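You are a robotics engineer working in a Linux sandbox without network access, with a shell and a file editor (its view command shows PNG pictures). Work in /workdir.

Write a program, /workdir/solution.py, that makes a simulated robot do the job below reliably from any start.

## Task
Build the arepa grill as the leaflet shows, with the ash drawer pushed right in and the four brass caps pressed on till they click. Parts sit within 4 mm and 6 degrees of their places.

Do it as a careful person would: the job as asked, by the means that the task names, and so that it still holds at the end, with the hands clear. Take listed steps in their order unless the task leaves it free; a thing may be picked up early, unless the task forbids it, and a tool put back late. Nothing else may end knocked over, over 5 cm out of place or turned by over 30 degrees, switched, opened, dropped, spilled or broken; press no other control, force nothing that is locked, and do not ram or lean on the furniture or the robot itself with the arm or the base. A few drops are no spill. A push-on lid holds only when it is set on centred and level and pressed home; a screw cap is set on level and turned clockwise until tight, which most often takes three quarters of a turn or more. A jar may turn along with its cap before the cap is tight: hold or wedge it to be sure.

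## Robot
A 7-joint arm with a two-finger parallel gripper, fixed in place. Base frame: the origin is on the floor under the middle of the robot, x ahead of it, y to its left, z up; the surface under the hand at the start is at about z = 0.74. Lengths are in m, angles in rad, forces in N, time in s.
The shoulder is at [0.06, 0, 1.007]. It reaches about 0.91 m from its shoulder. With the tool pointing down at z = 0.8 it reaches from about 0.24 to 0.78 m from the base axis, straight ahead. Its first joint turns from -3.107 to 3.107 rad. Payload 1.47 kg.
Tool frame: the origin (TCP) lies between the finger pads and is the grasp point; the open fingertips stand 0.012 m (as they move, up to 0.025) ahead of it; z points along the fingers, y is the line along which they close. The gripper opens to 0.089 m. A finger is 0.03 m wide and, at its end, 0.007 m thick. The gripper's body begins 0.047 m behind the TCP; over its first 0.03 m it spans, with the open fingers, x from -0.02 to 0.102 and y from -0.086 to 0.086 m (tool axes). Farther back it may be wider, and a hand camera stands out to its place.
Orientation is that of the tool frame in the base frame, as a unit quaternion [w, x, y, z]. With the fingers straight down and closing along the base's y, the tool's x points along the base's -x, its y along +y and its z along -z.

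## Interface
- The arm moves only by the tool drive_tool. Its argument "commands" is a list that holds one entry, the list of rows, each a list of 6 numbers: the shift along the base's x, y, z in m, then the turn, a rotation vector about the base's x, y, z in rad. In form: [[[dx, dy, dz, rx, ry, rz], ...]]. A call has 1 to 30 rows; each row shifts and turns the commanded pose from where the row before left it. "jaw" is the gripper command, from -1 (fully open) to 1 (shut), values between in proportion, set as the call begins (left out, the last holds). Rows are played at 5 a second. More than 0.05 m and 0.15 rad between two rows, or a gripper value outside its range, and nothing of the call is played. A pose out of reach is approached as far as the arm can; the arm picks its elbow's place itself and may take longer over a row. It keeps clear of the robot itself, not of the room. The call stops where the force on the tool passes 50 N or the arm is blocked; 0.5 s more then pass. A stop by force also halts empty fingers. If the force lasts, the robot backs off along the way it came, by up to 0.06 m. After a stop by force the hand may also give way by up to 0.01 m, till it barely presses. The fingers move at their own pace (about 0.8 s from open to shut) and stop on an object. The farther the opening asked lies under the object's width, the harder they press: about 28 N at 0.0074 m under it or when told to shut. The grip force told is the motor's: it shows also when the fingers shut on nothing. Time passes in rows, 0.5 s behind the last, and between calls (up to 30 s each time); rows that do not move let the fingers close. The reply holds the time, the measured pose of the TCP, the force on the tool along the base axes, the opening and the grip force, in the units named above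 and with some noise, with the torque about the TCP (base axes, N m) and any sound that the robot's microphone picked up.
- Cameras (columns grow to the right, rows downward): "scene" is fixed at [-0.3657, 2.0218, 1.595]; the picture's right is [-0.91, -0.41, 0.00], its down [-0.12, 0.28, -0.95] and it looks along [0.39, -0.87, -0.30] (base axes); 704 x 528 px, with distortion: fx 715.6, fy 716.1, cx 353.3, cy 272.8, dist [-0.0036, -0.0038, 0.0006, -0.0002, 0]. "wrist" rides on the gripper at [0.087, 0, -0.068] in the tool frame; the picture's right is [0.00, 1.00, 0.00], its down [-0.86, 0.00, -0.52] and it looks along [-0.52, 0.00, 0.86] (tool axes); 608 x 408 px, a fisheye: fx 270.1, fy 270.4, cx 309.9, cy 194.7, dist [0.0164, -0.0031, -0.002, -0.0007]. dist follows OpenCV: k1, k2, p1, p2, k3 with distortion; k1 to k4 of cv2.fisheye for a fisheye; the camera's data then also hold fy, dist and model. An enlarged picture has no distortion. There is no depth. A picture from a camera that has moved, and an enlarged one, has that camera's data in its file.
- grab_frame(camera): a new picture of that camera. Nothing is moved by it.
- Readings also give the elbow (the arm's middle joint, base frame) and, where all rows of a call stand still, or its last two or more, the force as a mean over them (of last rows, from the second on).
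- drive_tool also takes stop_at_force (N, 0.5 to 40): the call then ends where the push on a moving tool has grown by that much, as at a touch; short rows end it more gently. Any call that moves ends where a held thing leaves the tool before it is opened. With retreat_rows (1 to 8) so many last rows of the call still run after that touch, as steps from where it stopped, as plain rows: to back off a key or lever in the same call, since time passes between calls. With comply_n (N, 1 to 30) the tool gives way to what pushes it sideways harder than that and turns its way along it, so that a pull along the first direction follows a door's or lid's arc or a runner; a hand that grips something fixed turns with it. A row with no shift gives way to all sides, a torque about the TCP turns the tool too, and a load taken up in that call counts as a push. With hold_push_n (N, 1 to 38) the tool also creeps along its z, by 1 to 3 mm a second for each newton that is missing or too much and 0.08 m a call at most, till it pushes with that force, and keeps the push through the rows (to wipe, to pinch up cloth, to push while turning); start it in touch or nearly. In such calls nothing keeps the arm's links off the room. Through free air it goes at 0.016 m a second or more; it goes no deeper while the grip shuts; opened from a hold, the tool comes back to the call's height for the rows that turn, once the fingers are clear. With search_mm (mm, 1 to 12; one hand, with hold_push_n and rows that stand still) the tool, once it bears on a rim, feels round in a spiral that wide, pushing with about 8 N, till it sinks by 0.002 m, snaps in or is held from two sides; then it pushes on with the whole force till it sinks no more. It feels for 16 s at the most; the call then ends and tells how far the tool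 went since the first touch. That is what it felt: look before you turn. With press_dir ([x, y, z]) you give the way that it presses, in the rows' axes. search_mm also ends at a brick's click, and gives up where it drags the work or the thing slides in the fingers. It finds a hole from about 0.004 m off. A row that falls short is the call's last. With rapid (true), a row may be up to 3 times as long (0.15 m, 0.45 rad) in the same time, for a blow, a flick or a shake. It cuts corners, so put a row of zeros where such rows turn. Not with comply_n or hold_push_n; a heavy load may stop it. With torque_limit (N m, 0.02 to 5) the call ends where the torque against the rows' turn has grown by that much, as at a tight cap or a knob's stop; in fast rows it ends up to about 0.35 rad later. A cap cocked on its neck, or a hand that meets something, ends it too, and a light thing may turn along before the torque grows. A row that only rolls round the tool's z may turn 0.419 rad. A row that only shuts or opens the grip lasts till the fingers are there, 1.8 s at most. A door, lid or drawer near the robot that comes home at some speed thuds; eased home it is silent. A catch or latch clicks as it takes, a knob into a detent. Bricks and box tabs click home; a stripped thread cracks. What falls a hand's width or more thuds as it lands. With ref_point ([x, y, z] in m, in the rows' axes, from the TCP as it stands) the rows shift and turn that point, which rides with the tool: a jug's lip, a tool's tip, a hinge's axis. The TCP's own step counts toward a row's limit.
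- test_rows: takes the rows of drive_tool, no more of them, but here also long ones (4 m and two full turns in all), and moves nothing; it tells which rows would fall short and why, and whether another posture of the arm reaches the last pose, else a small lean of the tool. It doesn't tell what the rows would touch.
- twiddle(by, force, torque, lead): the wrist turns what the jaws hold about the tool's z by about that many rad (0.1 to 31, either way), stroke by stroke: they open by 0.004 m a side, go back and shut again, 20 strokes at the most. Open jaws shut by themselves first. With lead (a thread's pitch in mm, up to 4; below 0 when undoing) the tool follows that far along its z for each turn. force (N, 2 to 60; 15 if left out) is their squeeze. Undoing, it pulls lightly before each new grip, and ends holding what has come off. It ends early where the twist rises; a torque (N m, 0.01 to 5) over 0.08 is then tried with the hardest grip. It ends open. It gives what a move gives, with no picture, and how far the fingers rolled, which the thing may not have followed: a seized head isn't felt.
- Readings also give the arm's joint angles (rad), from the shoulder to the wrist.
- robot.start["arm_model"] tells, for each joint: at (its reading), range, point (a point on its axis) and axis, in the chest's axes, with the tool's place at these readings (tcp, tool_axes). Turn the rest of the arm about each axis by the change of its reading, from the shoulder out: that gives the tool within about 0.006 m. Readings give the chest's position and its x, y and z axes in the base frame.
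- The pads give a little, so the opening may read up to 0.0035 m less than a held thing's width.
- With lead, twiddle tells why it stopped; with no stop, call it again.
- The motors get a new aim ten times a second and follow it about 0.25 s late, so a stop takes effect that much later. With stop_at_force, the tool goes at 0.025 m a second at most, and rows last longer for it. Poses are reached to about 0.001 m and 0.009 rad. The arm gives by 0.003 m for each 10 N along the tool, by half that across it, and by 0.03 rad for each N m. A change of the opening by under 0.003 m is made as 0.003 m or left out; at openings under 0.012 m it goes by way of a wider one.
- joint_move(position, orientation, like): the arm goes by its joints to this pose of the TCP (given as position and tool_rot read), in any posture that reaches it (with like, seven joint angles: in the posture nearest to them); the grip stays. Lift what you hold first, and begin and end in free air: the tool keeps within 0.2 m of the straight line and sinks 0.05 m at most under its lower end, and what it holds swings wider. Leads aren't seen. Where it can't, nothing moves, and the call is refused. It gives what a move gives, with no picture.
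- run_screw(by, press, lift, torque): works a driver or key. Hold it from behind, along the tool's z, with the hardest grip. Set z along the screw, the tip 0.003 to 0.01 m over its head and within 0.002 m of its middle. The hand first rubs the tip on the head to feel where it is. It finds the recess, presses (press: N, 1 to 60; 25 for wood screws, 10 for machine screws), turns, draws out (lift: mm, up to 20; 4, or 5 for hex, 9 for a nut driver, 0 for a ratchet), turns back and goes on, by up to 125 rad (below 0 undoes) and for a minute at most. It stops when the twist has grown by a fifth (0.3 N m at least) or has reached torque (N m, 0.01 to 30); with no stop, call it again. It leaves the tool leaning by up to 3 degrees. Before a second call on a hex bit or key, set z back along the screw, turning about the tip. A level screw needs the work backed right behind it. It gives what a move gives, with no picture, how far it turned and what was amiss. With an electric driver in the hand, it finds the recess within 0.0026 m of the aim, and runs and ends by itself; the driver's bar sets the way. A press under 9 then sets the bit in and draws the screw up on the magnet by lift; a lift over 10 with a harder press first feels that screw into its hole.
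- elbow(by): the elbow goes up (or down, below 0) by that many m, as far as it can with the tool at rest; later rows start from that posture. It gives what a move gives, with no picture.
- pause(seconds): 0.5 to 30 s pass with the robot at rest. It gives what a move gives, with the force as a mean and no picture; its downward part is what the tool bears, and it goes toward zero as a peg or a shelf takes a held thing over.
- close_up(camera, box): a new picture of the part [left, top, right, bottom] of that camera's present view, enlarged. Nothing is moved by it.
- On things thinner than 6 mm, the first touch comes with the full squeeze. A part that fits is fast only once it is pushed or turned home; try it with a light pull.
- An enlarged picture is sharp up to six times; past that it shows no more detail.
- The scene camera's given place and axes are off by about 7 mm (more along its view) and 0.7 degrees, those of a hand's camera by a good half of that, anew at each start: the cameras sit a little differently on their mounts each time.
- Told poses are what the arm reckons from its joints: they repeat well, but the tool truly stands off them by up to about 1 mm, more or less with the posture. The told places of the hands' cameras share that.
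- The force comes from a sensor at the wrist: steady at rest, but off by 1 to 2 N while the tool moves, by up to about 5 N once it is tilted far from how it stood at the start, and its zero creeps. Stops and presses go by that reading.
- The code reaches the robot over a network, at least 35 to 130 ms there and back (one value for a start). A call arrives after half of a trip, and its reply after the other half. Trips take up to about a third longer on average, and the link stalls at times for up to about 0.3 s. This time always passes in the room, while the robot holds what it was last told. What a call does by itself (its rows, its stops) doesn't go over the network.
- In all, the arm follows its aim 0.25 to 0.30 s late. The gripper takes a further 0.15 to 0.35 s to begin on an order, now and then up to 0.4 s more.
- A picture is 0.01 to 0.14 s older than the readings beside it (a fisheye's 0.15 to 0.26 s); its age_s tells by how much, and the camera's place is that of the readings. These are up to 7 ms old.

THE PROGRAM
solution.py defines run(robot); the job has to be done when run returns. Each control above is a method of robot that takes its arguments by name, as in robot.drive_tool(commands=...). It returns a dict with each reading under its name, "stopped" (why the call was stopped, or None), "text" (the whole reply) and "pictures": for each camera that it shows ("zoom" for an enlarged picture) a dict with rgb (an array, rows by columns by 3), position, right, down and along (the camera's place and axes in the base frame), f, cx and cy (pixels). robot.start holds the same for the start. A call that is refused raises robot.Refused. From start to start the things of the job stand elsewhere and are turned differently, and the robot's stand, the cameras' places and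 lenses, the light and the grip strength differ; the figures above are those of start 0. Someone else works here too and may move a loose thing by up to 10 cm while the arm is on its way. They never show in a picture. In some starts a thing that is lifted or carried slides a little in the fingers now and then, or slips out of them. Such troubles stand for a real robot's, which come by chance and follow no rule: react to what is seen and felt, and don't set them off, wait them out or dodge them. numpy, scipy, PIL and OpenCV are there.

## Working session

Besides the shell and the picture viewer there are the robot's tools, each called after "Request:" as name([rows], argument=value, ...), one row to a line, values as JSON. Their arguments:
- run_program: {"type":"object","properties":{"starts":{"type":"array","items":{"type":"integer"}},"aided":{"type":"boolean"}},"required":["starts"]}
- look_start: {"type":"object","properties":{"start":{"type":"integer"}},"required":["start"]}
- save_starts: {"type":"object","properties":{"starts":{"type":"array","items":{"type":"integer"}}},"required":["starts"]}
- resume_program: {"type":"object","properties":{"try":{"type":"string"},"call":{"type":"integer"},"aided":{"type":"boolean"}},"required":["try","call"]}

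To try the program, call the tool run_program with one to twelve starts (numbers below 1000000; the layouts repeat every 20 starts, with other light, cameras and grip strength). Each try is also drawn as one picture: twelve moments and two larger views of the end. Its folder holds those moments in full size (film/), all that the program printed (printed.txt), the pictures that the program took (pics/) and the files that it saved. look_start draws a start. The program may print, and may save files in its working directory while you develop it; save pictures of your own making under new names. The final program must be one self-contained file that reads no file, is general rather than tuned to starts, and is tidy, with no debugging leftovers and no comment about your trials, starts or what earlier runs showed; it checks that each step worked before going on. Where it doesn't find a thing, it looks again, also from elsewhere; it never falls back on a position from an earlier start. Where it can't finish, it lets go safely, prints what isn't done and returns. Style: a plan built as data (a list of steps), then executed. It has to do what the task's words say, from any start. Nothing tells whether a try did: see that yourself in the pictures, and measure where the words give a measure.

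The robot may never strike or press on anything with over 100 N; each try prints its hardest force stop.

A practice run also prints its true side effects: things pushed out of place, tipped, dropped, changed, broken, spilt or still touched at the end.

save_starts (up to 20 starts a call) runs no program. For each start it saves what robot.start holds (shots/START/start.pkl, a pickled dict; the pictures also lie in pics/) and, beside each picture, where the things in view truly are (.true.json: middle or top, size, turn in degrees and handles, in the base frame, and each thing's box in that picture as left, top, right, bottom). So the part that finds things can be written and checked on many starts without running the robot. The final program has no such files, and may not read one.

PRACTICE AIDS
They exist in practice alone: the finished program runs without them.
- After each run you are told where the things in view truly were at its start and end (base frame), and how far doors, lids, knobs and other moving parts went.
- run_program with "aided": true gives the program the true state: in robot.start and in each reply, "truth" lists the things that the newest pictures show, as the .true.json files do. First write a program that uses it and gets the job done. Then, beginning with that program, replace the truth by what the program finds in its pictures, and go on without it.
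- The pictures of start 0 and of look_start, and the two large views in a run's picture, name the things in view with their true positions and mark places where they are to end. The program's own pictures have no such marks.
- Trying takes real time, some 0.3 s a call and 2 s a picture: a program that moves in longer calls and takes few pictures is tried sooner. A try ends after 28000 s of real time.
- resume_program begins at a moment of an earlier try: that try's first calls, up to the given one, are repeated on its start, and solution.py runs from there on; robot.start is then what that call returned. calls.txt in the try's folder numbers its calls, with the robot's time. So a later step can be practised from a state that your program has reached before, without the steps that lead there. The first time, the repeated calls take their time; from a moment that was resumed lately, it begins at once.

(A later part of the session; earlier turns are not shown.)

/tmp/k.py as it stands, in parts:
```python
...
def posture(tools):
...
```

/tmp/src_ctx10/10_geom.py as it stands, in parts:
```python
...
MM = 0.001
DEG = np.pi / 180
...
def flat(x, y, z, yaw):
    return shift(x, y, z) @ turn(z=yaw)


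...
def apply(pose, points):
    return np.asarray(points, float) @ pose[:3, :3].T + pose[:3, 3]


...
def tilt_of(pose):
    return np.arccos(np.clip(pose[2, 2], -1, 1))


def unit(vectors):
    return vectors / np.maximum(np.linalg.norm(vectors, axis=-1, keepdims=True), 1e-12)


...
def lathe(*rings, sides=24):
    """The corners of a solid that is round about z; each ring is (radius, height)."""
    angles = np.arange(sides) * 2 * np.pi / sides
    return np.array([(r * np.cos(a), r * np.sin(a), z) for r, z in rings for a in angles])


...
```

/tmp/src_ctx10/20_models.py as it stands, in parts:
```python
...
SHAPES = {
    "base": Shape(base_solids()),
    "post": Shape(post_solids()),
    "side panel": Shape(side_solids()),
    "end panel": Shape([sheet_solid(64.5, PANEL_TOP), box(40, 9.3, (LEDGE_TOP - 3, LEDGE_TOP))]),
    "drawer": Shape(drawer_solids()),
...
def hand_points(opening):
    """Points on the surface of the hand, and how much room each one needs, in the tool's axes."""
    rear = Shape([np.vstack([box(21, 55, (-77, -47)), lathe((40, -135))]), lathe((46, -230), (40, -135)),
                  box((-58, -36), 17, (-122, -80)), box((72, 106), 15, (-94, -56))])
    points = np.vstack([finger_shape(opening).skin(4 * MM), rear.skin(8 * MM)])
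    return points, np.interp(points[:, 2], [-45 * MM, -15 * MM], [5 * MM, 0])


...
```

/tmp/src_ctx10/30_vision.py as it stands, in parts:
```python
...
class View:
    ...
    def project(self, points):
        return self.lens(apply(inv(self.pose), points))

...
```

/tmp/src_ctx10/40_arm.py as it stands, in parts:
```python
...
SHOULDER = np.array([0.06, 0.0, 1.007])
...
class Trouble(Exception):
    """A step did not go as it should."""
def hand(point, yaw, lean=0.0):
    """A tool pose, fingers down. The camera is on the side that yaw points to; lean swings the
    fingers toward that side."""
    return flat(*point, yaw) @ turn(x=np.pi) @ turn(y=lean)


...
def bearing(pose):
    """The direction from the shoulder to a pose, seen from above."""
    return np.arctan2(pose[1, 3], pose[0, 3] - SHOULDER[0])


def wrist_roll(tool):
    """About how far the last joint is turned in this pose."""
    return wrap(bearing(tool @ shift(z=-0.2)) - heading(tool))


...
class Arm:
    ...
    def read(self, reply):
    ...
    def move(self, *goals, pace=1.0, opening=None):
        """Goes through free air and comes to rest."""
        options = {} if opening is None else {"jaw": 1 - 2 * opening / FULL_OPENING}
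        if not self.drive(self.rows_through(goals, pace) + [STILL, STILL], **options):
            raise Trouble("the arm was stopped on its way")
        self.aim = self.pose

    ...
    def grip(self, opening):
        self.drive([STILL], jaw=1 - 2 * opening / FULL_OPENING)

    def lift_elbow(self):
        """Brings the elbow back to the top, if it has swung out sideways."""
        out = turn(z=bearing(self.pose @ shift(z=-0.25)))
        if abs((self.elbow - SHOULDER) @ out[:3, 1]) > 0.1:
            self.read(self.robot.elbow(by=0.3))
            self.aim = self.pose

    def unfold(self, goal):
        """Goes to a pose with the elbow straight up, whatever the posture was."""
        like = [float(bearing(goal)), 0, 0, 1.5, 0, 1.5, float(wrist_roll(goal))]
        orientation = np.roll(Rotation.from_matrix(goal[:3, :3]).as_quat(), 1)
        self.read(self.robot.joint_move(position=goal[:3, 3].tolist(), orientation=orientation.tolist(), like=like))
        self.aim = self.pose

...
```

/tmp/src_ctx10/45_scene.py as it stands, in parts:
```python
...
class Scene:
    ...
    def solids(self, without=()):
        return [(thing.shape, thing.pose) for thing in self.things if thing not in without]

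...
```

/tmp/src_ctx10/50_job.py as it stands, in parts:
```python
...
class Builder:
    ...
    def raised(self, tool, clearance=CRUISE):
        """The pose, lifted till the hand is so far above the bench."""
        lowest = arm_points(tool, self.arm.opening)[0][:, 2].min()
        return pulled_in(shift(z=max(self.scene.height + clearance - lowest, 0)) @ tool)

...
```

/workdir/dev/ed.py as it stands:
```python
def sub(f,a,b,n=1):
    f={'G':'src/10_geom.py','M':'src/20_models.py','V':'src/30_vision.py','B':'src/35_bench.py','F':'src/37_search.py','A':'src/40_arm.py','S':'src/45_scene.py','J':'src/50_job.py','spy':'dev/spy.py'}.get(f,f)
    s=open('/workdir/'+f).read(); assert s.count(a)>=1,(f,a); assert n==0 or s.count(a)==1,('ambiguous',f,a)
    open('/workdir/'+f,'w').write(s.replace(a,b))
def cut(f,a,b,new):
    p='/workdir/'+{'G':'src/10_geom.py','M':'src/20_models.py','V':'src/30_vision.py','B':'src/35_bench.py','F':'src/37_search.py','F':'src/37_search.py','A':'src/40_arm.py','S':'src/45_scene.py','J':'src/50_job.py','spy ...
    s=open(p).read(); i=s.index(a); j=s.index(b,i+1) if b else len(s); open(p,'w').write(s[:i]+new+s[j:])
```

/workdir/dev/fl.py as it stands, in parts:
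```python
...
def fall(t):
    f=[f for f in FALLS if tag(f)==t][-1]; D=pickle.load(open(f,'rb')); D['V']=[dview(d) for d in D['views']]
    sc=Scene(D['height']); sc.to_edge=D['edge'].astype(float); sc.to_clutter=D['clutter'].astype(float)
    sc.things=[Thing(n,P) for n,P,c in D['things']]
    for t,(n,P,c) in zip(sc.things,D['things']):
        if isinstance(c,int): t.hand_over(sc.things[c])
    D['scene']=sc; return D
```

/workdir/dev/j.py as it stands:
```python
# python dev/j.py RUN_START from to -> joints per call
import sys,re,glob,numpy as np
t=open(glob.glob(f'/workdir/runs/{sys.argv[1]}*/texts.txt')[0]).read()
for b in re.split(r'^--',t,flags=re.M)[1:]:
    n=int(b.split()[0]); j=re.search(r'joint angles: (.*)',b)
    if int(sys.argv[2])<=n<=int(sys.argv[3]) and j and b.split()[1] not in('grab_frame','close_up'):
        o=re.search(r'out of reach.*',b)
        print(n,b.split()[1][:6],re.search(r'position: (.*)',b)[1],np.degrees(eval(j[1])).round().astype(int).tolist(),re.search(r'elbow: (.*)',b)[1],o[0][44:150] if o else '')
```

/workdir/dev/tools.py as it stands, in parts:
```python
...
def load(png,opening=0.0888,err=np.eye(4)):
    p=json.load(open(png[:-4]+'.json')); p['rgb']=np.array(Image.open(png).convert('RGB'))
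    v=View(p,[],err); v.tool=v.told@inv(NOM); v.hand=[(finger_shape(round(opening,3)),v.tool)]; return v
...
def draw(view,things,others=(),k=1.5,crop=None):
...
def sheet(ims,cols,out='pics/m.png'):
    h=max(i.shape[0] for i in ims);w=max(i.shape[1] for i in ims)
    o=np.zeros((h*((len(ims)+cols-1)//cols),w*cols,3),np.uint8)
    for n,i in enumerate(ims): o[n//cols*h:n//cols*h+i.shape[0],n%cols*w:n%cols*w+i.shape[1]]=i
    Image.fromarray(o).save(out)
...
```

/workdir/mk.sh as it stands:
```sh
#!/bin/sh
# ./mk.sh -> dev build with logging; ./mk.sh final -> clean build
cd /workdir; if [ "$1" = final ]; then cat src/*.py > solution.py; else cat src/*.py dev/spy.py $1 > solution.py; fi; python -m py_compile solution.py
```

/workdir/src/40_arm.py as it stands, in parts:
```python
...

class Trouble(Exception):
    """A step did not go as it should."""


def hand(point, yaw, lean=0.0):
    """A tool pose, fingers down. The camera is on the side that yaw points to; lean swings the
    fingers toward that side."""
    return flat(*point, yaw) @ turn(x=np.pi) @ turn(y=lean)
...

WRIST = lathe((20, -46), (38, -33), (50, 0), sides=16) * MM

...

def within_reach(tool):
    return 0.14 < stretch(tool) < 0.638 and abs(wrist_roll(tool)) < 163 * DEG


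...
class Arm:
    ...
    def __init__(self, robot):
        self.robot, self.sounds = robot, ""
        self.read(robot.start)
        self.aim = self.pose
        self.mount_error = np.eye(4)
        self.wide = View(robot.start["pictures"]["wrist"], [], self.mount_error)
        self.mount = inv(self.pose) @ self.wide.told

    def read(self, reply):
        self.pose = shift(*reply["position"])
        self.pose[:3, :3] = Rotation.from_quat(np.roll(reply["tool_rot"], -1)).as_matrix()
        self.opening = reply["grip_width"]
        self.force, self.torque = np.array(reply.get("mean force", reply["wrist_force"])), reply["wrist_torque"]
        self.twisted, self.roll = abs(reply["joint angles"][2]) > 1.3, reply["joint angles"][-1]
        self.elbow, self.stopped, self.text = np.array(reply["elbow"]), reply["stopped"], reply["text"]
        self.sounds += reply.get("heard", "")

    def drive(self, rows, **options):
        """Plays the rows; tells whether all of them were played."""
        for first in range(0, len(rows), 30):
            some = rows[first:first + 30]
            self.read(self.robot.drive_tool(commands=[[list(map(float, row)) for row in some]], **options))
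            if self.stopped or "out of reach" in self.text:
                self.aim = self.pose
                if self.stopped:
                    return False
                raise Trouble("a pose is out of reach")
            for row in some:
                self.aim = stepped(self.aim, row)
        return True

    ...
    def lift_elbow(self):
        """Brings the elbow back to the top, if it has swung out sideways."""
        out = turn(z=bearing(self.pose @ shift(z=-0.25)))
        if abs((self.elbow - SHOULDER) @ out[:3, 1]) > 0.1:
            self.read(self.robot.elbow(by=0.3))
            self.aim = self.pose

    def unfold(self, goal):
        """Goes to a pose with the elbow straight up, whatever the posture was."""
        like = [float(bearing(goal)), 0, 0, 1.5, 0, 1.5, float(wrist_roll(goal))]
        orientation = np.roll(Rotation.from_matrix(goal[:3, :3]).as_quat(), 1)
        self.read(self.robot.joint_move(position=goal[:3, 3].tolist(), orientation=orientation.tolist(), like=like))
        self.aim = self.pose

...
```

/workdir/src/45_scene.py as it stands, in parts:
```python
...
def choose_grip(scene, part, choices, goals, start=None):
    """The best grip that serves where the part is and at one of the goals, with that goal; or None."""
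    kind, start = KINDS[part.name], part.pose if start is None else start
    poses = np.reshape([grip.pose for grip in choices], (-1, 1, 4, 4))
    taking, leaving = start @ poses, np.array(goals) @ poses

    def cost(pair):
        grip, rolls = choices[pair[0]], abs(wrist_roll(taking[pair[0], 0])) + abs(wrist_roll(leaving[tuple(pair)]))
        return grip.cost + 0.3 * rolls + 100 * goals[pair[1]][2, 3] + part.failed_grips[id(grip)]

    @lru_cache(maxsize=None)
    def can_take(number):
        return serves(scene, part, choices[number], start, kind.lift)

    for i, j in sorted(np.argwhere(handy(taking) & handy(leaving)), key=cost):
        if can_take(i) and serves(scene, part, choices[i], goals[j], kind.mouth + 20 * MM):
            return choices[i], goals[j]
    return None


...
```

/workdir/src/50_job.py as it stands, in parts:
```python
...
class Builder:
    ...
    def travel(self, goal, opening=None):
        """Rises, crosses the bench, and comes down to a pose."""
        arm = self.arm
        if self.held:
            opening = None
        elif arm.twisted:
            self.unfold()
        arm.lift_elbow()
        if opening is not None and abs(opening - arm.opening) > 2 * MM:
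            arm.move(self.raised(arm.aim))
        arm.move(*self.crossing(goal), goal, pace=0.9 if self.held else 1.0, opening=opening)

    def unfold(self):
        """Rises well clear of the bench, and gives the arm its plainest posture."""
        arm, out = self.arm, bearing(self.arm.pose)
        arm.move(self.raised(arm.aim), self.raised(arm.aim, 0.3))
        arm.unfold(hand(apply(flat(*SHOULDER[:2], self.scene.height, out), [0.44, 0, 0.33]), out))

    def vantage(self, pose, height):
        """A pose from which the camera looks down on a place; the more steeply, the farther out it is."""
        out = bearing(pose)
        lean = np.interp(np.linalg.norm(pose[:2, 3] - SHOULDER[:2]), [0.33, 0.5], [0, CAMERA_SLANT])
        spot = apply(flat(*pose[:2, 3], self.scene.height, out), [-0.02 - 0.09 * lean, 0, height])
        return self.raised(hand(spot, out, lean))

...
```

```bash
cd /workdir && for s in 74 75; do grep -n "OUT OF REACH" runs/017_start$s/printed.txt | head -3 | cut -c1-140; done; n=$(grep -m1 "OUT OF REACH" runs/017_start74/printed.txt | sed 's/ *c\([0-9]*\).*/\1/'); python dev/j.py 017_start74 $((n-22)) $((n+3)) | cut -c1-200;  n=$(grep -m1 "OUT OF REACH" runs/017_start75/printed.txt | sed 's/ *c\([0-9]*\).*/\1/'); python dev/j.py 017_start75 $((n-10)) $((n+3)) | cut -c1-200; n=$(grep -m1 "OUT OF REACH" runs/017_start71/printed.txt | sed 's/ *c\([0-9]*\).*/\1/'); python dev/j.py 017_start71 $((n-8)) $((n+5)) | cut -c1-200
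```

```text
4:    c11 t19 at [519.7 219.8 1110.3] F[0.7 0.3 0.1] w88.7 None  OUT OF REACH
10:    c29 t73 at [448.7 181.2 959.7] F[0.3 0.3 0.0] w88.7 None  OUT OF REACH
120:    c265 t537 at [444.1 -198.4 795.1] F[0.6 0.0 -0.8] w22.0 None  OUT OF REACH
135:    c301 t617 at [599.5 363.9 902.7] F[-0.3 -0.6 -0.2] w25.9 None  OUT OF REACH
141:    c302 t618 at [599.6 362.2 908.8] F[-0.4 -0.2 -0.5] w25.9 None  OUT OF REACH
146:    c303 t619 at [600.2 361.0 915.4] F[-0.3 0.0 -0.2] w25.9 None  OUT OF REACH
1 drive_ [0.4218, -0.3278, 1.0718] [-69, 2, 28, 98, -1, 81, 139] [0.1031, -0.0441, 1.298] 
2 joint_ [0.3857, -0.2959, 1.0699] [-41, -8, -1, 109, 0, 79, 0] [0.069, -0.0091, 1.3038] 
3 drive_ [0.5203, -0.4396, 1.1102] [-48, 16, -5, 82, 28, 65, -61] [0.145, -0.0991, 1.275] 
5 drive_ [0.5197, -0.2199, 1.1096] [-36, -14, 4, 119, 22, 50, -41] [0.046, 0.0161, 1.3039] 
7 drive_ [0.5201, 0.0001, 1.1102] [-30, -30, 25, 130, 20, 47, -15] [-0.0182, 0.0708, 1.2861] 
9 drive_ [0.5199, 0.2199, 1.11] [-35, -28, 55, 119, 15, 48, 15] [-0.0061, 0.0979, 1.2801] 
11 elbow [0.5197, 0.2198, 1.1103] [-18, -20, 42, 120, 1, 47, 26] [0.0089, 0.0529, 1.295] an: row 1
12 drive_ [0.5206, 0.44, 1.1096] [7, 26, 60, 81, -51, 74, 71] [0.205, 0.0631, 1.259] 
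14 drive_ [0.5308, -0.0388, 0.9602] [-40, 1, 36, 117, -1, 62, 93] [0.1181, -0.0091, 1.2991] 
291 drive_ [0.4862, 0.0977, 0.982] [72, -36, -47, 147, -72, 51, 84] [0.0521, -0.15, 1.2641] 
292 drive_ [0.486, 0.0969, 0.9819] [72, -37, -47, 147, -72, 51, 84] [0.0511, -0.1513, 1.264] 
293 drive_ [0.4867, 0.097, 0.8789] [76, -19, -61, 150, -88, 32, 103] [0.0881, -0.0772, 1.2931] 
294 drive_ [0.486, 0.0968, 0.8789] [76, -19, -61, 150, -88, 32, 103] [0.0879, -0.0789, 1.293] 
295 drive_ [0.4515, 0.1061, 0.9245] [70, -34, -47, 155, -79, 46, 94] [0.0501, -0.14, 1.269] 
296 drive_ [0.4614, 0.1449, 0.9368] [76, -28, -46, 149, -74, 47, 96] [0.072, -0.112, 1.2832] 
298 drive_ [0.4613, 0.1448, 0.9367] [76, -28, -46, 149, -74, 47, 96] [0.071, -0.1121, 1.283] 
299 drive_ [0.5896, 0.3644, 0.9047] [174, -67, -98, 70, -65, 91, -27] [0.3359, 0.0241, 1.1159] 
301 drive_ [0.5995, 0.3639, 0.9027] [175, -74, -89, 67, -75, 97, -27] [0.345, 0.029, 1.0889] an: row 2 (row 2: joint 1 at its end (1 is at the shoulder); short by 0.021 m and 0.017 rad)
302 drive_ [0.5996, 0.3622, 0.9088] [175, -73, -89, 66, -75, 97, -27] [0.3442, 0.03, 1.092] an: row 1 (row 1: joint 1 at its end (1 is at the shoulder); short by 0.02 m and 0.0 rad)
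303 drive_ [0.6002, 0.361, 0.9154] [175, -73, -89, 66, -74, 98, -27] [0.3429, 0.0301, 1.0951] an: row 1 (row 1: joint 1 at its end (1 is at the shoulder); short by 0.014 m and 0.0 rad)
304 drive_ [0.6014, 0.3599, 0.9227] [175, -72, -89, 65, -74, 98, -28] [0.342, 0.0288, 1.0971] an: row 1 (row 1: joint 1 at its end (1 is at the shoulder); short by 0.007 m and 0.0 rad)
3 drive_ [0.5205, -0.4405, 1.1093] [-48, 16, -4, 83, 28, 64, -60] [0.144, -0.0989, 1.275] 
5 drive_ [0.5195, -0.2196, 1.1103] [-41, -14, 9, 119, 24, 51, -43] [0.0491, 0.0211, 1.304] 
7 drive_ [0.5199, -0.0, 1.1098] [-34, -30, 28, 130, 23, 48, -17] [-0.0158, 0.082, 1.2829] 
9 drive_ [0.5199, 0.2203, 1.11] [-39, -31, 57, 119, 19, 50, 12] [-0.01, 0.113, 1.273] 
11 elbow [0.5199, 0.2203, 1.1098] [-12, -19, 38, 119, -3, 47, 28] [0.0139, 0.0431, 1.2979] an: row 1
12 drive_ [0.5203, 0.4395, 1.1098] [10, 24, 55, 81, -49, 73, 70] [0.195, 0.0671, 1.263] 
14 drive_ [0.6062, 0.0586, 0.9605] [-29, 20, 41, 98, -14, 68, 101] [0.196, -0.0362, 1.269] 
16 drive_ [0.5898, 0.0382, 0.9598] [-43, 19, 54, 103, -16, 66, 12] [0.1791, -0.0541, 1.274] 
```

```bash
cd /workdir && OMP_NUM_THREADS=1 python /tmp/k.py 2>&1 | cut -c1-200; python - <<'E'
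import pickle
s=pickle.load(open('/workdir/shots/0/start.pkl','rb'))
print(s['arm_model'])
E
```

```text
[0.0002 0.0004 0.0005]
joint_move n 32 dur [3.  3.5 3.9]
n 4520 1071 j3 pct [ 8.4225 18.6784 33.5753 46.5242 99.5228]
j6 [-26.3  -0.2   0.    0.3  17.1] [-34.   -6.6  -0.2   3.4  89.8]
j7 [-175.    -3.    -0.     3.3  160.6] [-179.6  -18.4   -0.1   19.1  179.4]
old j7 [-98.   -8.7  -0.1   5.4 101.4] [-156.2  -21.1   -0.1   28.3  178. ]
span-stretch [-0.   0.   0.   4.7 97.9] [ -0.    0.    0.   23.8 127.3]
unfolding the arm            |j3| [ 4. 39. 61.] j6 [76. 77. 79.] bend [76. 77.] j4 129.0 j1 90.0 j7 155.0 span 0.389 0.517
finding the parts            |j3| [ 19.  57. 113.] j6 [12. 14. 48.] bend [12. 13.] j4 175.0 j1 86.0 j7 104.0 span 0.163 0.636
base                         |j3| [ 19.  41. 149.] j6 [17. 18. 41.] bend [16. 18.] j4 165.0 j1 162.0 j7 120.0 span 0.215 0.613
post                         |j3| [ 22.  56. 161.] j6 [-35. -16.  48.] bend [-11.  18.] j4 167.0 j1 162.0 j7 175.0 span 0.265 0.627
side panel                   |j3| [ 17.  47. 140.] j6 [11. 18. 56.] bend [14. 22.] j4 155.0 j1 149.0 j7 177.0 span 0.255 0.63
end panel                    |j3| [15. 40. 98.] j6 [26. 45. 60.] bend [29. 44.] j4 149.0 j1 175.0 j7 96.0 span 0.284 0.614
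clearing the drawer's lane   |j3| [17. 38. 42.] j6 [26. 26. 52.] bend [25. 25.] j4 151.0 j1 30.0 j7 55.0 span 0.289 0.502
drawer                       |j3| [ 19.  46. 134.] j6 [-11.   0.  26.] bend [-33.   8.] j4 176.0 j1 124.0 j7 156.0 span 0.17 0.659
grate                        |j3| [28. 43. 57.] j6 [20. 22. 56.] bend [19. 21.] j4 155.0 j1 49.0 j7 163.0 span 0.269 0.619
bar                          |j3| [17. 43. 61.] j6 [20. 22. 54.] bend [20. 21.] j4 149.0 j1 71.0 j7 68.0 span 0.293 0.621
cap                          |j3| [ 15.  53. 175.] j6 [-60.   9.  53.] bend [ 8. 20.] j4 166.0 j1 164.0 j7 172.0 span 0.197 0.638
withdrawing                  |j3| [ 7. 39. 48.] j6 [25. 26. 48.] bend [25. 26.] j4 151.0 j1 22.0 j7 21.0 span 0.29 0.518
{'at': [0.73793, 0.03735, 0.03002, 1.66958, -0.0014, 1.43449, -2.37365], 'range': [[-3.05433, 3.05433], [-2.02458, 2.05949], [-3.05433, 3.05433], [-0.05236, 3.15905], [-3.05433, 3.05433], [-1.65806, 3.10669], [-3.05433, 3.05433]], 'point': [[0.06, 0.0, 0.0], [0.06, 0.0, 0.0], [0.0681, 0.0074, 0.2928], [0.1058, 0.0438, 0.2908], [0.3575, 0.2868, 0.3211], [0.3575, 0.2868, 0.3211], [0.4122, 0.3396, 0.2241]], 'axis': [[0.0, 0.0, 1.0], [-0.6727, 0.7399, 0.0], [0.0276, 0.0251, 0.9993], [-0.6946, 0.7194, 0.0011], [0.7126, 0.6883, -0.1358], [-0.6948, 0.7192, -0.0003], [0.0003, -0.0002, -1.0]], 'slides': [False, False, False, False, False, False, False], 'tcp': [0.4123, 0.3396, 0.0743], 'tool_axes': [[-1.0, -0.0002, -0.0003], [-0.0002, 1.0, -0.0002], [0.0003, -0.0002, -1.0]]}
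```

```bash
cd /workdir && python dev/j.py 017_start74 250 275 | cut -c1-210; grep -h "^  elbow" runs/017_*/printed.txt | shuf -n 14 --random-source=solution.py; grep -h "^  elbow" runs/017_*/printed.txt | wc -l; grep -n "OUT OF REACH" runs/017_start71/printed.txt | tail -3 | cut -c1-120
```

```text
250 drive_ [0.3721, -0.2786, 0.9804] [-30, -29, -12, 152, -12, 28, 9] [-0.028, 0.0391, 1.289] 
252 drive_ [0.5001, -0.2401, 0.9797] [-19, -12, -10, 140, -6, 21, 4] [0.049, -0.006, 1.304] 
254 drive_ [0.4637, -0.1118, 0.9799] [-11, -28, -4, 152, -4, 28, 3] [-0.03, 0.0139, 1.2901] 
256 drive_ [0.4637, -0.1118, 0.9799] [-11, -28, -4, 152, -4, 28, 3] [-0.03, 0.0139, 1.2901] 
257 drive_ [0.404, -0.2056, 0.8104] [46, -44, -100, 163, 2, -8, -76] [-0.049, -0.1859, 1.2129] 
259 drive_ [0.4048, -0.2052, 0.8105] [46, -44, -100, 163, 2, -8, -76] [-0.0479, -0.186, 1.2131] 
260 drive_ [0.405, -0.2055, 0.8117] [46, -44, -99, 164, 2, -8, -75] [-0.0479, -0.185, 1.2131] 
261 drive_ [0.4048, -0.2056, 0.8107] [46, -44, -100, 164, 2, -8, -76] [-0.0479, -0.186, 1.213] 
262 drive_ [0.4441, -0.1978, 0.7699] [67, -50, -114, 157, 3, -18, -78] [0.01, -0.2379, 1.179] 
263 drive_ [0.4442, -0.1979, 0.7699] [67, -50, -114, 157, 3, -18, -78] [0.01, -0.2379, 1.179] 
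264 drive_ [0.4434, -0.1984, 0.7951] [62, -46, -108, 159, 4, -15, -75] [-0.0019, -0.219, 1.1991] 
265 elbow [0.4441, -0.1984, 0.7951] [90, -31, -148, 147, -76, -28, 3] [0.088, -0.1892, 1.2353] an: row 1
266 drive_ [0.481, -0.204, 0.8194] [81, -58, -95, 124, -66, 69, -87] [0.071, -0.255, 1.16] 
267 drive_ [0.5156, -0.2093, 0.8361] [61, -74, -104, 137, -92, 24, -175] [-0.0358, -0.273, 1.0759] 
269 drive_ [0.5142, -0.2089, 0.8271] [61, -74, -105, 136, -93, 24, -175] [-0.034, -0.2741, 1.0741] 
270 drive_ [0.5132, -0.2084, 0.7992] [63, -76, -109, 135, -100, 22, -172] [-0.0282, -0.2789, 1.0611] 
271 drive_ [0.5132, -0.2084, 0.7992] [63, -76, -109, 135, -100, 22, -172] [-0.0282, -0.2789, 1.0611] 
272 drive_ [0.498, -0.2119, 0.816] [62, -64, -111, 138, -91, 12, -175] [-0.024, -0.263, 1.119] an: row 3 (row 3: joint 7 at its end (1 is at the shoulder); short by 0.013 m and 0.0 rad)
273 drive_ [0.4986, -0.2116, 0.8196] [62, -63, -111, 138, -89, 11, -176] [-0.0208, -0.2609, 1.1261] an: row 1 (row 1: joint 7 at its end (1 is at the shoulder); short by 0.017 m and 0.0 rad)
274 drive_ [0.4986, -0.2116, 0.8224] [61, -64, -110, 138, -89, 13, -176] [-0.028, -0.2622, 1.118] an: row 1 (row 1: joint 7 at its end (1 is at the shoulder); short by 0.016 m and 0.0 rad)
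275 drive_ [0.4986, -0.211, 0.8291] [60, -65, -108, 139, -89, 15, -177] [-0.032, -0.2609, 1.1161] an: row 1 (row 1: joint 7 at its end (1 is at the shoulder); short by 0.014 m and 0.0 rad)
  elbow c28 3.7s [-19 -33 46 151 49 29 -35] > [-5 -28 32 153 34 24 -25]
  elbow c687 1.3s [67 -37 -108 157 41 29 -140] > [95 -17 -131 154 66 47 -157]
  elbow c693 1.3s [-51 -31 41 148 41 29 -30] > [-25 -25 15 150 14 23 -10]
  elbow c20 1.3s [47 -35 -39 143 -23 68 -73] > [31 -30 -26 143 -14 65 -81]
  elbow c479 2.2s [-12 67 55 94 -30 10 -39] > [18 47 21 90 63 20 -103]
  elbow c111 2.0s [-52 43 61 106 -45 59 -81] > [-22 26 23 108 -14 48 -100]
  elbow c14 1.7s [44 50 -74 79 47 85 66] > [22 30 -32 81 16 73 82]
  elbow c19 1.4s [-52 32 68 96 -31 73 -71] > [-34 20 42 98 -15 68 -82]
  elbow c67 1.7s [-52 34 51 108 -33 53 101] > [-20 24 13 110 -7 47 84]
  elbow c429 1.3s [-31 48 -36 93 97 54 -115] > [-45 43 -16 93 86 43 -115]
  elbow c723 1.6s [95 63 -57 154 133 -4 -24] > [92 62 -64 149 163 -6 -64]
  elbow c10 1.3s [-39 -31 57 119 19 50 12] > [-12 -19 38 119 -3 47 28]
  elbow c531 6.4s [-35 -31 46 147 43 29 -31] > [-17 -25 28 149 25 24 -18]
  elbow c60 20.1s [22 -35 -39 150 -38 35 28] > [4 -30 -22 151 -21 30 15]
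36
331:    c688 t1452 at [387.0 -38.1 776.4] F[1.4 0.5 0.9] w27.7 None  OUT OF REACH
343:    c724 t1562 at [376.5 -122.4 799.8] F[-0.3 0.0 2.1] w48.4 None  OUT OF REACH
345:    c726 t1567 at [461.4 -101.6 974.5] F[0.6 0.7 1.0] w88.5 None  OUT OF REACH
```

```bash
cd /workdir && cat dev/ed.py && cat > /tmp/e.py <<'E'
exec(open('/workdir/dev/ed.py').read())
sub('A','''class Trouble(Exception):
    """A step did not go as it should."""
''','''class Trouble(Exception):
    """A step did not go as it should."""


class OutOfReach(Trouble):
    """The arm could not follow, as when a joint is at its end."""
''')
cut('A','WRIST = lathe','def within_reach','''def wrist_of(tools):
    """About where the wrist is in these poses, seen from the shoulder."""
    axis, place = tools[..., :3, 2], tools[..., :3, 3] - SHOULDER
    out = place * [1, 1, 0]
    return place - 0.247 * axis - 0.076 * unit(out - (out * axis).sum(axis=-1, keepdims=True) * axis)


def wrist_bend(tools):
    """About how far the tool points down from the forearm in these poses. Near zero the wrist locks."""
    axis, wrist = tools[..., :3, 2], wrist_of(tools)
    span = np.linalg.norm(wrist, axis=-1)
    forearm = np.arcsin(wrist[..., 2] / span) - np.arccos(np.minimum((span ** 2 + 0.0347) / (0.7024 * span), 1))
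    return forearm - 12.7 * DEG - np.arctan2(axis[..., 2], (axis * unit(wrist * [1, 1, 0])).sum(axis=-1))


WRIST = lathe((20, -46), (38, -33), (50, 0), sides=16) * MM


def arm_points(tool, opening):
    """Points on the hand and under the wrist, and how much room each one needs."""
    points, needed = hand_points(round(opening, 3))
    return np.vstack([apply(tool, points), SHOULDER + wrist_of(tool) + WRIST]), np.r_[needed, np.full(len(WRIST), 8 * MM)]


def handy(tools):
    """Whether tool poses lean little enough, have the fingers about level with each other, and leave the wrist bent."""
    return ((tools[..., 2, 2] < -np.cos(62 * DEG)) & (np.abs(tools[..., 2, 1]) < np.sin(28 * DEG))
            & (wrist_bend(tools) > 12 * DEG))


''')
sub('A','''self.twisted, self.roll = abs(reply["joint angles"][2]) > 1.3, reply["joint angles"][-1]''','''self.twisted, self.roll = abs(reply["joint angles"][2]) > 35 * DEG, reply["joint angles"][-1]''')
sub('A','''self.robot, self.sounds = robot, ""''','''self.robot, self.sounds, self.cramped = robot, "", False''')
sub('A','''                raise Trouble("a pose is out of reach")''','''                self.cramped = True
                raise OutOfReach("a pose is out of reach")''')
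sub('A','''@ out[:3, 1]) > 0.1:''','''@ out[:3, 1]) > 0.08:''')
sub('A','''like=like))
        self.aim = self.pose''','''like=like))
        self.aim, self.cramped = self.pose, False''')
sub('J','''        if self.held:
            opening = None
        elif arm.twisted:
            self.unfold()
        arm.lift_elbow()
''','''        if arm.cramped or arm.twisted and not self.held:
            self.unfold()
        if self.held:
            opening = None
            arm.lift_elbow()
''')
cut('J','    def unfold(self):','    def vantage','''    def unfold(self):
        """Rises well clear of the bench, bit by bit if a joint is at its end, and gives the arm its plainest posture."""
        arm = self.arm
        for _ in range(30):
            with suppress(OutOfReach):
                arm.move(self.raised(arm.aim), self.raised(arm.aim, 0.34 if self.held else 0.28))
                out = bearing(arm.pose)
                return arm.unfold(hand(apply(flat(*SHOULDER[:2], self.scene.height, out), [0.44, 0, 0.35]), out))
            arm.lift_elbow()
        raise Trouble("the arm cannot rise")

''')
sub('S','''        grip, rolls = choices[pair[0]], abs(wrist_roll(taking[pair[0], 0])) + abs(wrist_roll(leaving[tuple(pair)]))
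        return grip.cost + 0.3 * rolls + 100 * goals[pair[1]][2, 3] + part.failed_grips[id(grip)]
''','''        grip, rolls = choices[pair[0]], abs(wrist_roll(taking[pair[0], 0])) + abs(wrist_roll(leaving[tuple(pair)]))
        return grip.cost + 0.3 * rolls + strain[tuple(pair)] + 100 * goals[pair[1]][2, 3] + part.failed_grips[id(grip)]
''')
sub('S','''    taking, leaving = start @ poses, np.array(goals) @ poses
''','''    taking, leaving = start @ poses, np.array(goals) @ poses
    strain = 3 * np.maximum(25 * DEG - np.minimum(wrist_bend(taking), wrist_bend(leaving)), 0)
''')
E
python /tmp/e.py && ./mk.sh && cat dev/t4.py | head -40; cat dev/g1.py; cat dev/g2.py; cat dev/fl.py
```

```text
def sub(f,a,b,n=1):
    f={'G':'src/10_geom.py','M':'src/20_models.py','V':'src/30_vision.py','B':'src/35_bench.py','F':'src/37_search.py','A':'src/40_arm.py','S':'src/45_scene.py','J':'src/50_job.py','spy':'dev/spy.py'}.get(f,f)
    s=open('/workdir/'+f).read(); assert s.count(a)>=1,(f,a); assert n==0 or s.count(a)==1,('ambiguous',f,a)
    open('/workdir/'+f,'w').write(s.replace(a,b))
def cut(f,a,b,new):
    p='/workdir/'+{'G':'src/10_geom.py','M':'src/20_models.py','V':'src/30_vision.py','B':'src/35_bench.py','F':'src/37_search.py','F':'src/37_search.py','A':'src/40_arm.py','S':'src/45_scene.py','J':'src/50_job.py','spy':'dev/spy.py'}.get(f,f)
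    s=open(p).read(); i=s.index(a); j=s.index(b,i+1) if b else len(s); open(p,'w').write(s[:i]+new+s[j:])
# grips for all layouts from truth
exec(open('dev/tools.py').read())
import time
for s in range(20):
    seen={}
    for c in ('scene','wrist'):
        for t in json.load(open(f'shots/{s}/pics/000_{c}.true.json'))['things']: seen[(t['name'],tuple(t['centre']))]=t
    by={}
    for t in seen.values(): by.setdefault(t['name'].split()[-1],[]).append(t)
    sc=Scene(.74); p=max(by['post'],key=lambda t:t['centre'][1])['centre']
    rack=Thing('rack',flat(p[0]+.124,p[1]-.081,.74,0)); sc.things=[rack]+[Thing(m,rack.pose@L,rack) for m,L in PACKED['rack'] if m!='post']
    B=Thing('base',flat(.6,p[1]-.36,.74,-80*DEG)); sc.things+=[B]+[Thing('post',B.pose@part_pose(x,y,14),B) for x,y in CORNERS]
    d=by['drawer'][0]; D=Thing('drawer',flat(*d['centre'][:2],.74,d['yaw']*DEG)); sc.things.append(D)
    line=f'{s} '; t0=time.time()
    for st in PLAN[7:11]:
        n,seat,_=st.arguments; part=min([x for x in sc.named(n) if x.carrier is rack],key=lambda x:x.pose[0,3])
        ch=choose_grip(sc,part,KINDS[n].grips,[B.pose@seat@turn(z=a*DEG) for a in HALVES])
        if not ch: line+=' NONE'; continue
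        g=ch[0]; line+=f" | lean {tilt_of(g.pose@turn(x=np.pi))/DEG:.0f} x{g.pose[0,3]*1e3:.0f} z{g.pose[2,3]*1e3:.0f} w {g.width*1e3:.0f}"
        part.hand_over(B); part.pose=ch[1]
    goal=[B.pose@DRAWER_SEAT]
    ch=choose_grip(sc,D,KINDS['drawer'].grips,goal); line+=f' || direct {bool(ch)} workable {workable(B.pose)}'
    ch=choose_grip(sc,D,CARRYING_GRIPS['drawer'],[flat(.45,-.3,.74,a*DEG) for a in TWELFTHS])
    if ch: g=ch[0]; line+=f" lean {tilt_of(g.pose@turn(x=np.pi))/DEG:.0f} cost {g.cost:.1f} {(g.pose[:3,3]*1e3).round()}"
    print(line,'%.1f'%(time.time()-t0))
# python dev/g1.py name|tags -> hunts offline (cached), then plans the recovery
exec(open('/workdir/dev/fl.py').read())
import time,os
def found(t):
    D=fall(t); sc=D['scene']; name=D['name']; sh=SHAPES[name]; c=f'/tmp/found_{t}.pkl'
    if not os.path.exists(c):
        F=Finder(sc,Thing(name,D['pose'])); fs=F.likeliest(D['V'][:3],apply(D['pose'],sh.middle)[:2],[D['pose'],*D.get('guesses',[])]) or [Find(0,0,D['pose'],F.fit_in_place)]
        z=sorted([Fit(*f.fitter(f.pose,D['V'][3:6])[::-1],0) for f in fs],key=lambda x:-x.support)
        z=[x for i,x in enumerate(z) if all(x.pose[:3,2]@y.pose[:3,2]<.9 for y in z[:i])][:3]
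        pickle.dump((fs[0].merit,(fs[0].pose,fs[0].support,0),[tuple(x) for x in z]),open(c,'wb'))
    m,f,z=pickle.load(open(c,'rb')); return D,m,Fit(*f),[Fit(*x) for x in z]
def go(t):
    D,m,f,z=found(t); sc=D['scene']; name=D['name']; sh=SHAPES[name]; c=apply(z[0].pose,sh.middle)
    e=f"e{np.linalg.norm(c-D['true']['centre'])*1000:.0f}" if D['true'] else ''
    line=f"{t} {name} {m:.2f}+{f.support:.2f} > "+' '.join(f'{x.support:.2f}t{tilt_of(x.pose)/DEG:.0f}' for x in z)+f" z{(c[2]-sc.height)*1e3:.0f} {e} ::"
    if m+f.support>.65 and z[0].support>.35:
        part=Thing(name,z[0].pose); sc.things.append(part); base=sc.named('base')[0]; t0=time.time()
        seats=[s.arguments[1] for s in PLAN if s.arguments and s.arguments[0]==name]
        seat=([s for s in seats if all(apart(base.pose@s,x.pose)[0]>.01 for x in sc.named(name))]+seats)[0]
        goals=[base.pose@seat@turn(z=a*DEG) for a in KINDS[name].turns]; K=working_area([base.pose])[1]; C=KINDS[name].grips
        ln=lambda P:f"{np.arcsin(P[2,0])/DEG:.0f}"
        for _ in range(4):
            ch=choose_grip(sc,part,C,goals)
            if ch: line+=f" MOUNT {ln(part.pose@ch[0].pose)}>{ln(ch[1]@ch[0].pose)} c{ch[0].cost:.1f}"; break
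            mv=first_move(sc,part,K,lambda s:choose_grip(sc,part,C,goals,s))
            if not mv: line+=' STUCK'; break
            line+=f" move {ln(part.pose@mv.grip.pose)}>{ln(mv.release@mv.grip.pose)} d{(mv.release-mv.spot)[2,3]*1e3:.0f} t{tilt_of(mv.spot)/DEG:.0f} {apart(part.pose,mv.spot)[0]*1e3:.0f}mm;"; part.pose=mv.spot
        line+=f' {time.time()-t0:.0f}s'
    print(line,flush=True)
if __name__=='__main__':
    ts=[]
    for a in sys.argv[1:]: ts+=[a] if a[0].isdigit() else [tag(f) for f in FALLS if a in pickle.load(open(f,'rb'))['name']]
    for t in ts: go(t)
# python dev/g2.py view tags -> sheet with the found pose
exec(open('/workdir/dev/g1.py').read().split("if __name__")[0])
ims=[]
for t in sys.argv[2:]:
    D,m,f,z=found(t); v=D['V'][int(sys.argv[1])]; im=draw(v,[(SHAPES[D['name']],z[0].pose)],D['scene'].solids(),k=1.5)
    u=(v.project(apply(z[0].pose,SHAPES[D['name']].middle))*1.5).astype(int); im=cv2.copyMakeBorder(im,200,200,200,200,0)[u[1]:u[1]+400,u[0]:u[0]+400].copy()
    cv2.putText(im,t,(5,20),0,.6,(255,255,0),2); ims.append(im); print(t,z[0].pose[:3,3],yaw_of(z[0].pose@inv(RESTS[D['name']][0]))/DEG)
sheet(ims,min(3,len(ims)))
# falls: python dev/fl.py [name] -> list;  fall(tag) loads one
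exec(open('/workdir/dev/tools.py').read())
def dview(d):
    rgb=cv2.imdecode(d['rgb'],1) if d['rgb'].ndim<3 else d['rgb']
    v=View(dict(rgb=rgb,f=d['focal'][0],fy=d['focal'][1],cx=d['centre'][0],cy=d['centre'][1],position=d['told'][:3,3],right=d['told'][:3,0],down=d['told'][:3,1],along=d['told'][:3,2]),[(finger_shape(round(d['opening'],3)),d['tool'])],np.eye(4))
    v.fisheye=d['fisheye']; v.pose=d['pose']; v.tool=d['tool']; return v
FALLS=sorted(glob.glob('/workdir/runs/01[6-9]_*/fall*.pkl')+glob.glob('/workdir/runs/0[2-9]*/fall*.pkl'))
tag=lambda f:f.split('start')[1].replace('/fall','.')[:-4]
def fall(t):
    f=[f for f in FALLS if tag(f)==t][-1]; D=pickle.load(open(f,'rb')); D['V']=[dview(d) for d in D['views']]
    sc=Scene(D['height']); sc.to_edge=D['edge'].astype(float); sc.to_clutter=D['clutter'].astype(float)
    sc.things=[Thing(n,P) for n,P,c in D['things']]
    for t,(n,P,c) in zip(sc.things,D['things']):
        if isinstance(c,int): t.hand_over(sc.things[c])
    D['scene']=sc; return D
```

```bash
cd /workdir && cat > /tmp/e.py <<'E'
exec(open('/workdir/dev/ed.py').read())
sub('A','''        self.read(self.robot.joint_move(position=goal[:3, 3].tolist(), orientation=orientation.tolist(), like=like))
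''','''        with suppress(self.robot.Refused):
            self.read(self.robot.joint_move(position=goal[:3, 3].tolist(), orientation=orientation.tolist(), like=like))
''')
E
python /tmp/e.py; ./mk.sh; OMP_NUM_THREADS=1 python dev/t4.py | cut -c1-200; for s in 60 61 63 66 69 78 79; do ls runs/017_start$s/fall*.pkl | sed 's/.*start//; s/\/fall/./; s/.pkl//' | tr '\n' ' '; echo; done; cat dev/tools.py | head -40
```

```text
60.0185 60.0436 60.0489 60.0557 
61.0072 61.0229 61.0302 
63.0171 63.0250 63.0334 63.0406 
66.0057 66.0244 66.0281 66.0325 66.0400 66.0423 66.0439 66.0460 
69.0124 69.0200 69.0245 69.0366 69.0431 69.0524 69.0550 
78.0053 78.0083 78.0129 78.0209 78.0236 78.0309 78.0461 78.0558 78.0646 78.0662 78.0678 78.0694 
79.0163 
import glob,json,pickle,sys
from PIL import Image
for _f in sorted(glob.glob('/workdir/src/*.py')): exec(open(_f).read())
np.set_printoptions(precision=4,suppress=True,linewidth=160)
NOM=shift(0.0868,0,-0.0671); NOM[:3,:3]=np.array([[0,1,0],[-.8561,0,-.5169],[-.5169,0,.8561]]).T
def load(png,opening=0.0888,err=np.eye(4)):
    p=json.load(open(png[:-4]+'.json')); p['rgb']=np.array(Image.open(png).convert('RGB'))
    v=View(p,[],err); v.tool=v.told@inv(NOM); v.hand=[(finger_shape(round(opening,3)),v.tool)]; return v
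def V(p,T,o,err=np.eye(4)):
    v=View(p,[(finger_shape(round(o,3)),T)],err); v.tool=T; return v
def draw(view,things,others=(),k=1.5,crop=None):
    im=(255*(view.rgb/255.)**0.7).astype(np.uint8); im=cv2.resize(im,None,fx=k,fy=k,interpolation=cv2.INTER_CUBIC)
    for i,(s,p) in enumerate(things):
        t=Trace(view,s,p,list(others)+[x for j,x in enumerate(things) if j!=i])
        if not len(t.local): continue
        sure,place=t.scan(5); b=(sure*(np.abs(place)<1.5)).max(axis=1)
        for u,bb,tg in zip(t.pixels,b,t.tangent):
            a=((u+.5)*k-.5)
            cv2.line(im,tuple(np.rint((a-tg*1.5)*16).astype(int)),tuple(np.rint((a+tg*1.5)*16).astype(int)),(0,255,0) if bb>.25 else (255,0,0),1,cv2.LINE_AA,4)
    return im
def sheet(ims,cols,out='pics/m.png'):
    h=max(i.shape[0] for i in ims);w=max(i.shape[1] for i in ims)
    o=np.zeros((h*((len(ims)+cols-1)//cols),w*cols,3),np.uint8)
    for n,i in enumerate(ims): o[n//cols*h:n//cols*h+i.shape[0],n%cols*w:n%cols*w+i.shape[1]]=i
    Image.fromarray(o).save(out)
def pfit(build,dims,free,poses,views,pspread,err=np.eye(4),espread=np.zeros(6),perview=np.zeros(6),blurs=(4,4,3,3,2,2,1.5,1,1,.8),others=(),which=None):
    """parametric fit. poses: list of object poses; which: list of (view idx,pose idx)"""
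    dims=dict(dims); poses=[p.copy() for p in poses]; pv=np.zeros((len(views),6))
    which=which or [(i,j) for i in range(len(views)) for j in range(len(poses))]
    for blur in blurs:
        sh=Shape(build(**dims))
        for v,d in zip(views,pv): v.pose=v.told@err@twist(d)
        tr=[(i,j,Trace(views[i],sh,poses[j],list(others)+[(sh,p) for jj,p in enumerate(poses) if jj!=j and (i,jj) in which])) for i,j in which]
        tr=[x for x in tr if len(x[2].local)]
        sp=np.r_[np.ones(len(free))*2,np.tile(pspread,len(poses)),espread,np.tile(perview,len(views))]
        a=len(free);b=a+6*len(poses)
        def off(x):
            d=dict(dims)
            for n,v in zip(free,x): d[n]+=v
            C=np.vstack(build(**d))*MM; o=[]Traceback (most recent call last):
  File "/workdir/dev/t4.py", line 16, in <module>
    n,seat,_=st.arguments; part=min([x for x in sc.named(n) if x.carrier is rack],key=lambda x:x.pose[0,3])
    ^^^^^^^^
ValueError: too many values to unpack (expected 3)
```

```bash
cd /workdir && sed -i 's/n,seat,_=st.arguments/n,seat=st.arguments[:2]/' dev/t4.py && OMP_NUM_THREADS=1 python dev/t4.py | cut -c1-200
```

```text
0  | lean 0 x0 z87 w 3 | lean 25 x0 z92 w 3 | lean 0 x0 z87 w 3 | lean 0 x0 z87 w 3 || direct False workable False lean 35 cost 1.7 [-2. 78. 33.] 0.3
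1  | lean 0 x0 z87 w 3 | lean 25 x0 z92 w 3 | lean 0 x0 z87 w 3 | lean 0 x0 z87 w 3 || direct False workable True lean 35 cost 2.5 [-74.  32.  33.] 0.1
2  | lean 0 x0 z87 w 3 | lean 0 x0 z87 w 3 | lean 0 x0 z87 w 3 | lean 0 x0 z87 w 3 || direct False workable True lean 18 cost 0.6 [  0. -81.  31.] 0.3
3  | lean 0 x0 z87 w 3 | lean 0 x0 z87 w 3 | lean 0 x0 z87 w 3 | lean 0 x0 z87 w 3 || direct False workable False lean 35 cost 2.5 [-74.  -4.  33.] 0.1
4  | lean 0 x0 z87 w 3 | lean 0 x0 z87 w 3 | lean 0 x0 z87 w 3 | lean 0 x0 z87 w 3 || direct False workable False lean 20 cost 1.2 [-74.  18.  33.] 0.2
5  | lean 0 x0 z87 w 3 | lean 0 x0 z87 w 3 | lean 0 x0 z87 w 3 | lean 0 x0 z87 w 3 || direct False workable True lean 35 cost 1.7 [ 2. 78. 33.] 0.1
6  | lean 0 x0 z87 w 3 | lean 0 x0 z87 w 3 | lean 0 x0 z87 w 3 | lean 0 x0 z87 w 3 || direct False workable False lean 0 cost 0.5 [12. 78. 29.] 0.1
7  | lean 0 x0 z87 w 3 | lean 0 x0 z87 w 3 | lean 0 x0 z87 w 3 | lean 0 x0 z87 w 3 || direct False workable False lean 35 cost 1.7 [-74.  12.  33.] 0.1
8  | lean 0 x0 z87 w 3 | lean 0 x0 z87 w 3 | lean 0 x0 z87 w 3 | lean 0 x0 z87 w 3 || direct False workable False lean 48 cost 2.1 [-74.   8.  32.] 0.2
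9  | lean 25 x0 z92 w 3 | lean 15 x0 z110 w 19 | lean 0 x0 z87 w 3 | lean 0 x0 z87 w 3 || direct False workable False lean 35 cost 1.7 [ 2. 78. 33.] 0.3
10  | lean 0 x0 z87 w 3 | lean 25 x0 z92 w 3 | lean 0 x0 z87 w 3 | lean 0 x0 z87 w 3 || direct False workable False lean 0 cost 0.5 [74.  2. 29.] 0.1
11  | lean 0 x0 z87 w 3 | lean 25 x0 z92 w 3 | lean 0 x0 z87 w 3 | lean 0 x0 z87 w 3 || direct False workable False lean 35 cost 1.7 [74. 16. 33.] 0.1
12  | lean 0 x0 z87 w 3 | lean 0 x0 z87 w 3 | lean 0 x0 z87 w 3 | lean 0 x0 z87 w 3 || direct False workable True lean 20 cost 2.0 [74. 26. 33.] 0.1
13  | lean 25 x0 z92 w 3 | lean 25 x0 z108 w 19 | lean 0 x0 z87 w 3 | lean 0 x0 z87 w 3 || direct False workable False lean 35 cost 2.5 [22. 78. 33.] 0.1
14  | lean 0 x0 z87 w 3 | lean 0 x0 z87 w 3 | lean 0 x0 z87 w 3 | lean 0 x0 z87 w 3 || direct False workable True lean 35 cost 1.7 [-2. 78. 33.] 0.1
15  | lean 45 x0 z96 w 3 NONE | lean 0 x0 z87 w 3 | lean 25 x0 z92 w 3 || direct False workable False lean 35 cost 3.3 [ 44. -44.  33.] 0.1
16  | lean 0 x0 z87 w 3 | lean 0 x0 z87 w 3 | lean 0 x0 z87 w 3 | lean 0 x0 z87 w 3 || direct False workable False lean 20 cost 1.2 [74. 10. 33.] 0.1
17  | lean 0 x0 z87 w 3 | lean 0 x0 z87 w 3 | lean 0 x0 z87 w 3 | lean 0 x0 z87 w 3 || direct False workable False lean 18 cost 0.6 [  0. -81.  31.] 0.1
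18  | lean 25 x0 z92 w 3 | lean 25 x0 z108 w 19 | lean 0 x0 z87 w 3 | lean 0 x0 z87 w 3 || direct False workable False lean 35 cost 3.3 [-74. -22.  33.] 0.1
19  | lean 0 x0 z87 w 3 | lean 25 x0 z92 w 3 | lean 0 x0 z87 w 3 | lean 0 x0 z87 w 3 || direct False workable False lean 20 cost 1.2 [74. 10. 33.] 0.1
```

```bash
cd /workdir && cat > dev/g3.py <<'E'
# python dev/g3.py view tags -> sheet of the views as the run saw them, with what it found
exec(open('/workdir/dev/fl.py').read())
ims=[]
for t in sys.argv[2:]:
    D=fall(t); v=D['V'][min(int(sys.argv[1]),len(D['V'])-1)]; sh=SHAPES[D['name']]; P=D['found']
    im=draw(v,[(sh,P)] if P is not None else [],D['scene'].solids(),k=1.5); c=apply(D['pose'] if P is None else P,sh.middle)
    if P is None: c[2]=.78
    u=(v.project(c)*1.5).astype(int); im=cv2.copyMakeBorder(im,200,200,200,200,0)[u[1]:u[1]+400,u[0]:u[0]+400].copy()
    cv2.putText(im,t,(5,20),0,.6,(255,255,0),2); ims.append(im); print(t,D['name'],len(D['V']),c,None if P is None else tilt_of(P)/DEG,D['true'] and (D['true']['centre'],D['true']['tilt']))
sheet(ims,min(3,len(ims)))
E
OMP_NUM_THREADS=1 python dev/g3.py 4 60.0557 61.0302 63.0406 66.0460 69.0550 78.0694
```

```text
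60.0557 cap 6 [0.4578 0.1061 0.749 ] 0.0 NoneTraceback (most recent call last):
  File "/workdir/dev/g3.py", line 5, in <module>
    D=fall(t); v=D['V'][min(int(sys.argv[1]),len(D['V'])-1)]; sh=SHAPES[D['name']]; P=D['found']
  File "<string>", line 14, in fall
  File "<string>", line 21, in hand_over
  File "<string>", line 17, in pose
  File "<string>", line 13, in pose
  File "<string>", line 13, in pose
  File "<string>", line 13, in pose
  [Previous line repeated 993 more times]
RecursionError: maximum recursion depth exceeded
```

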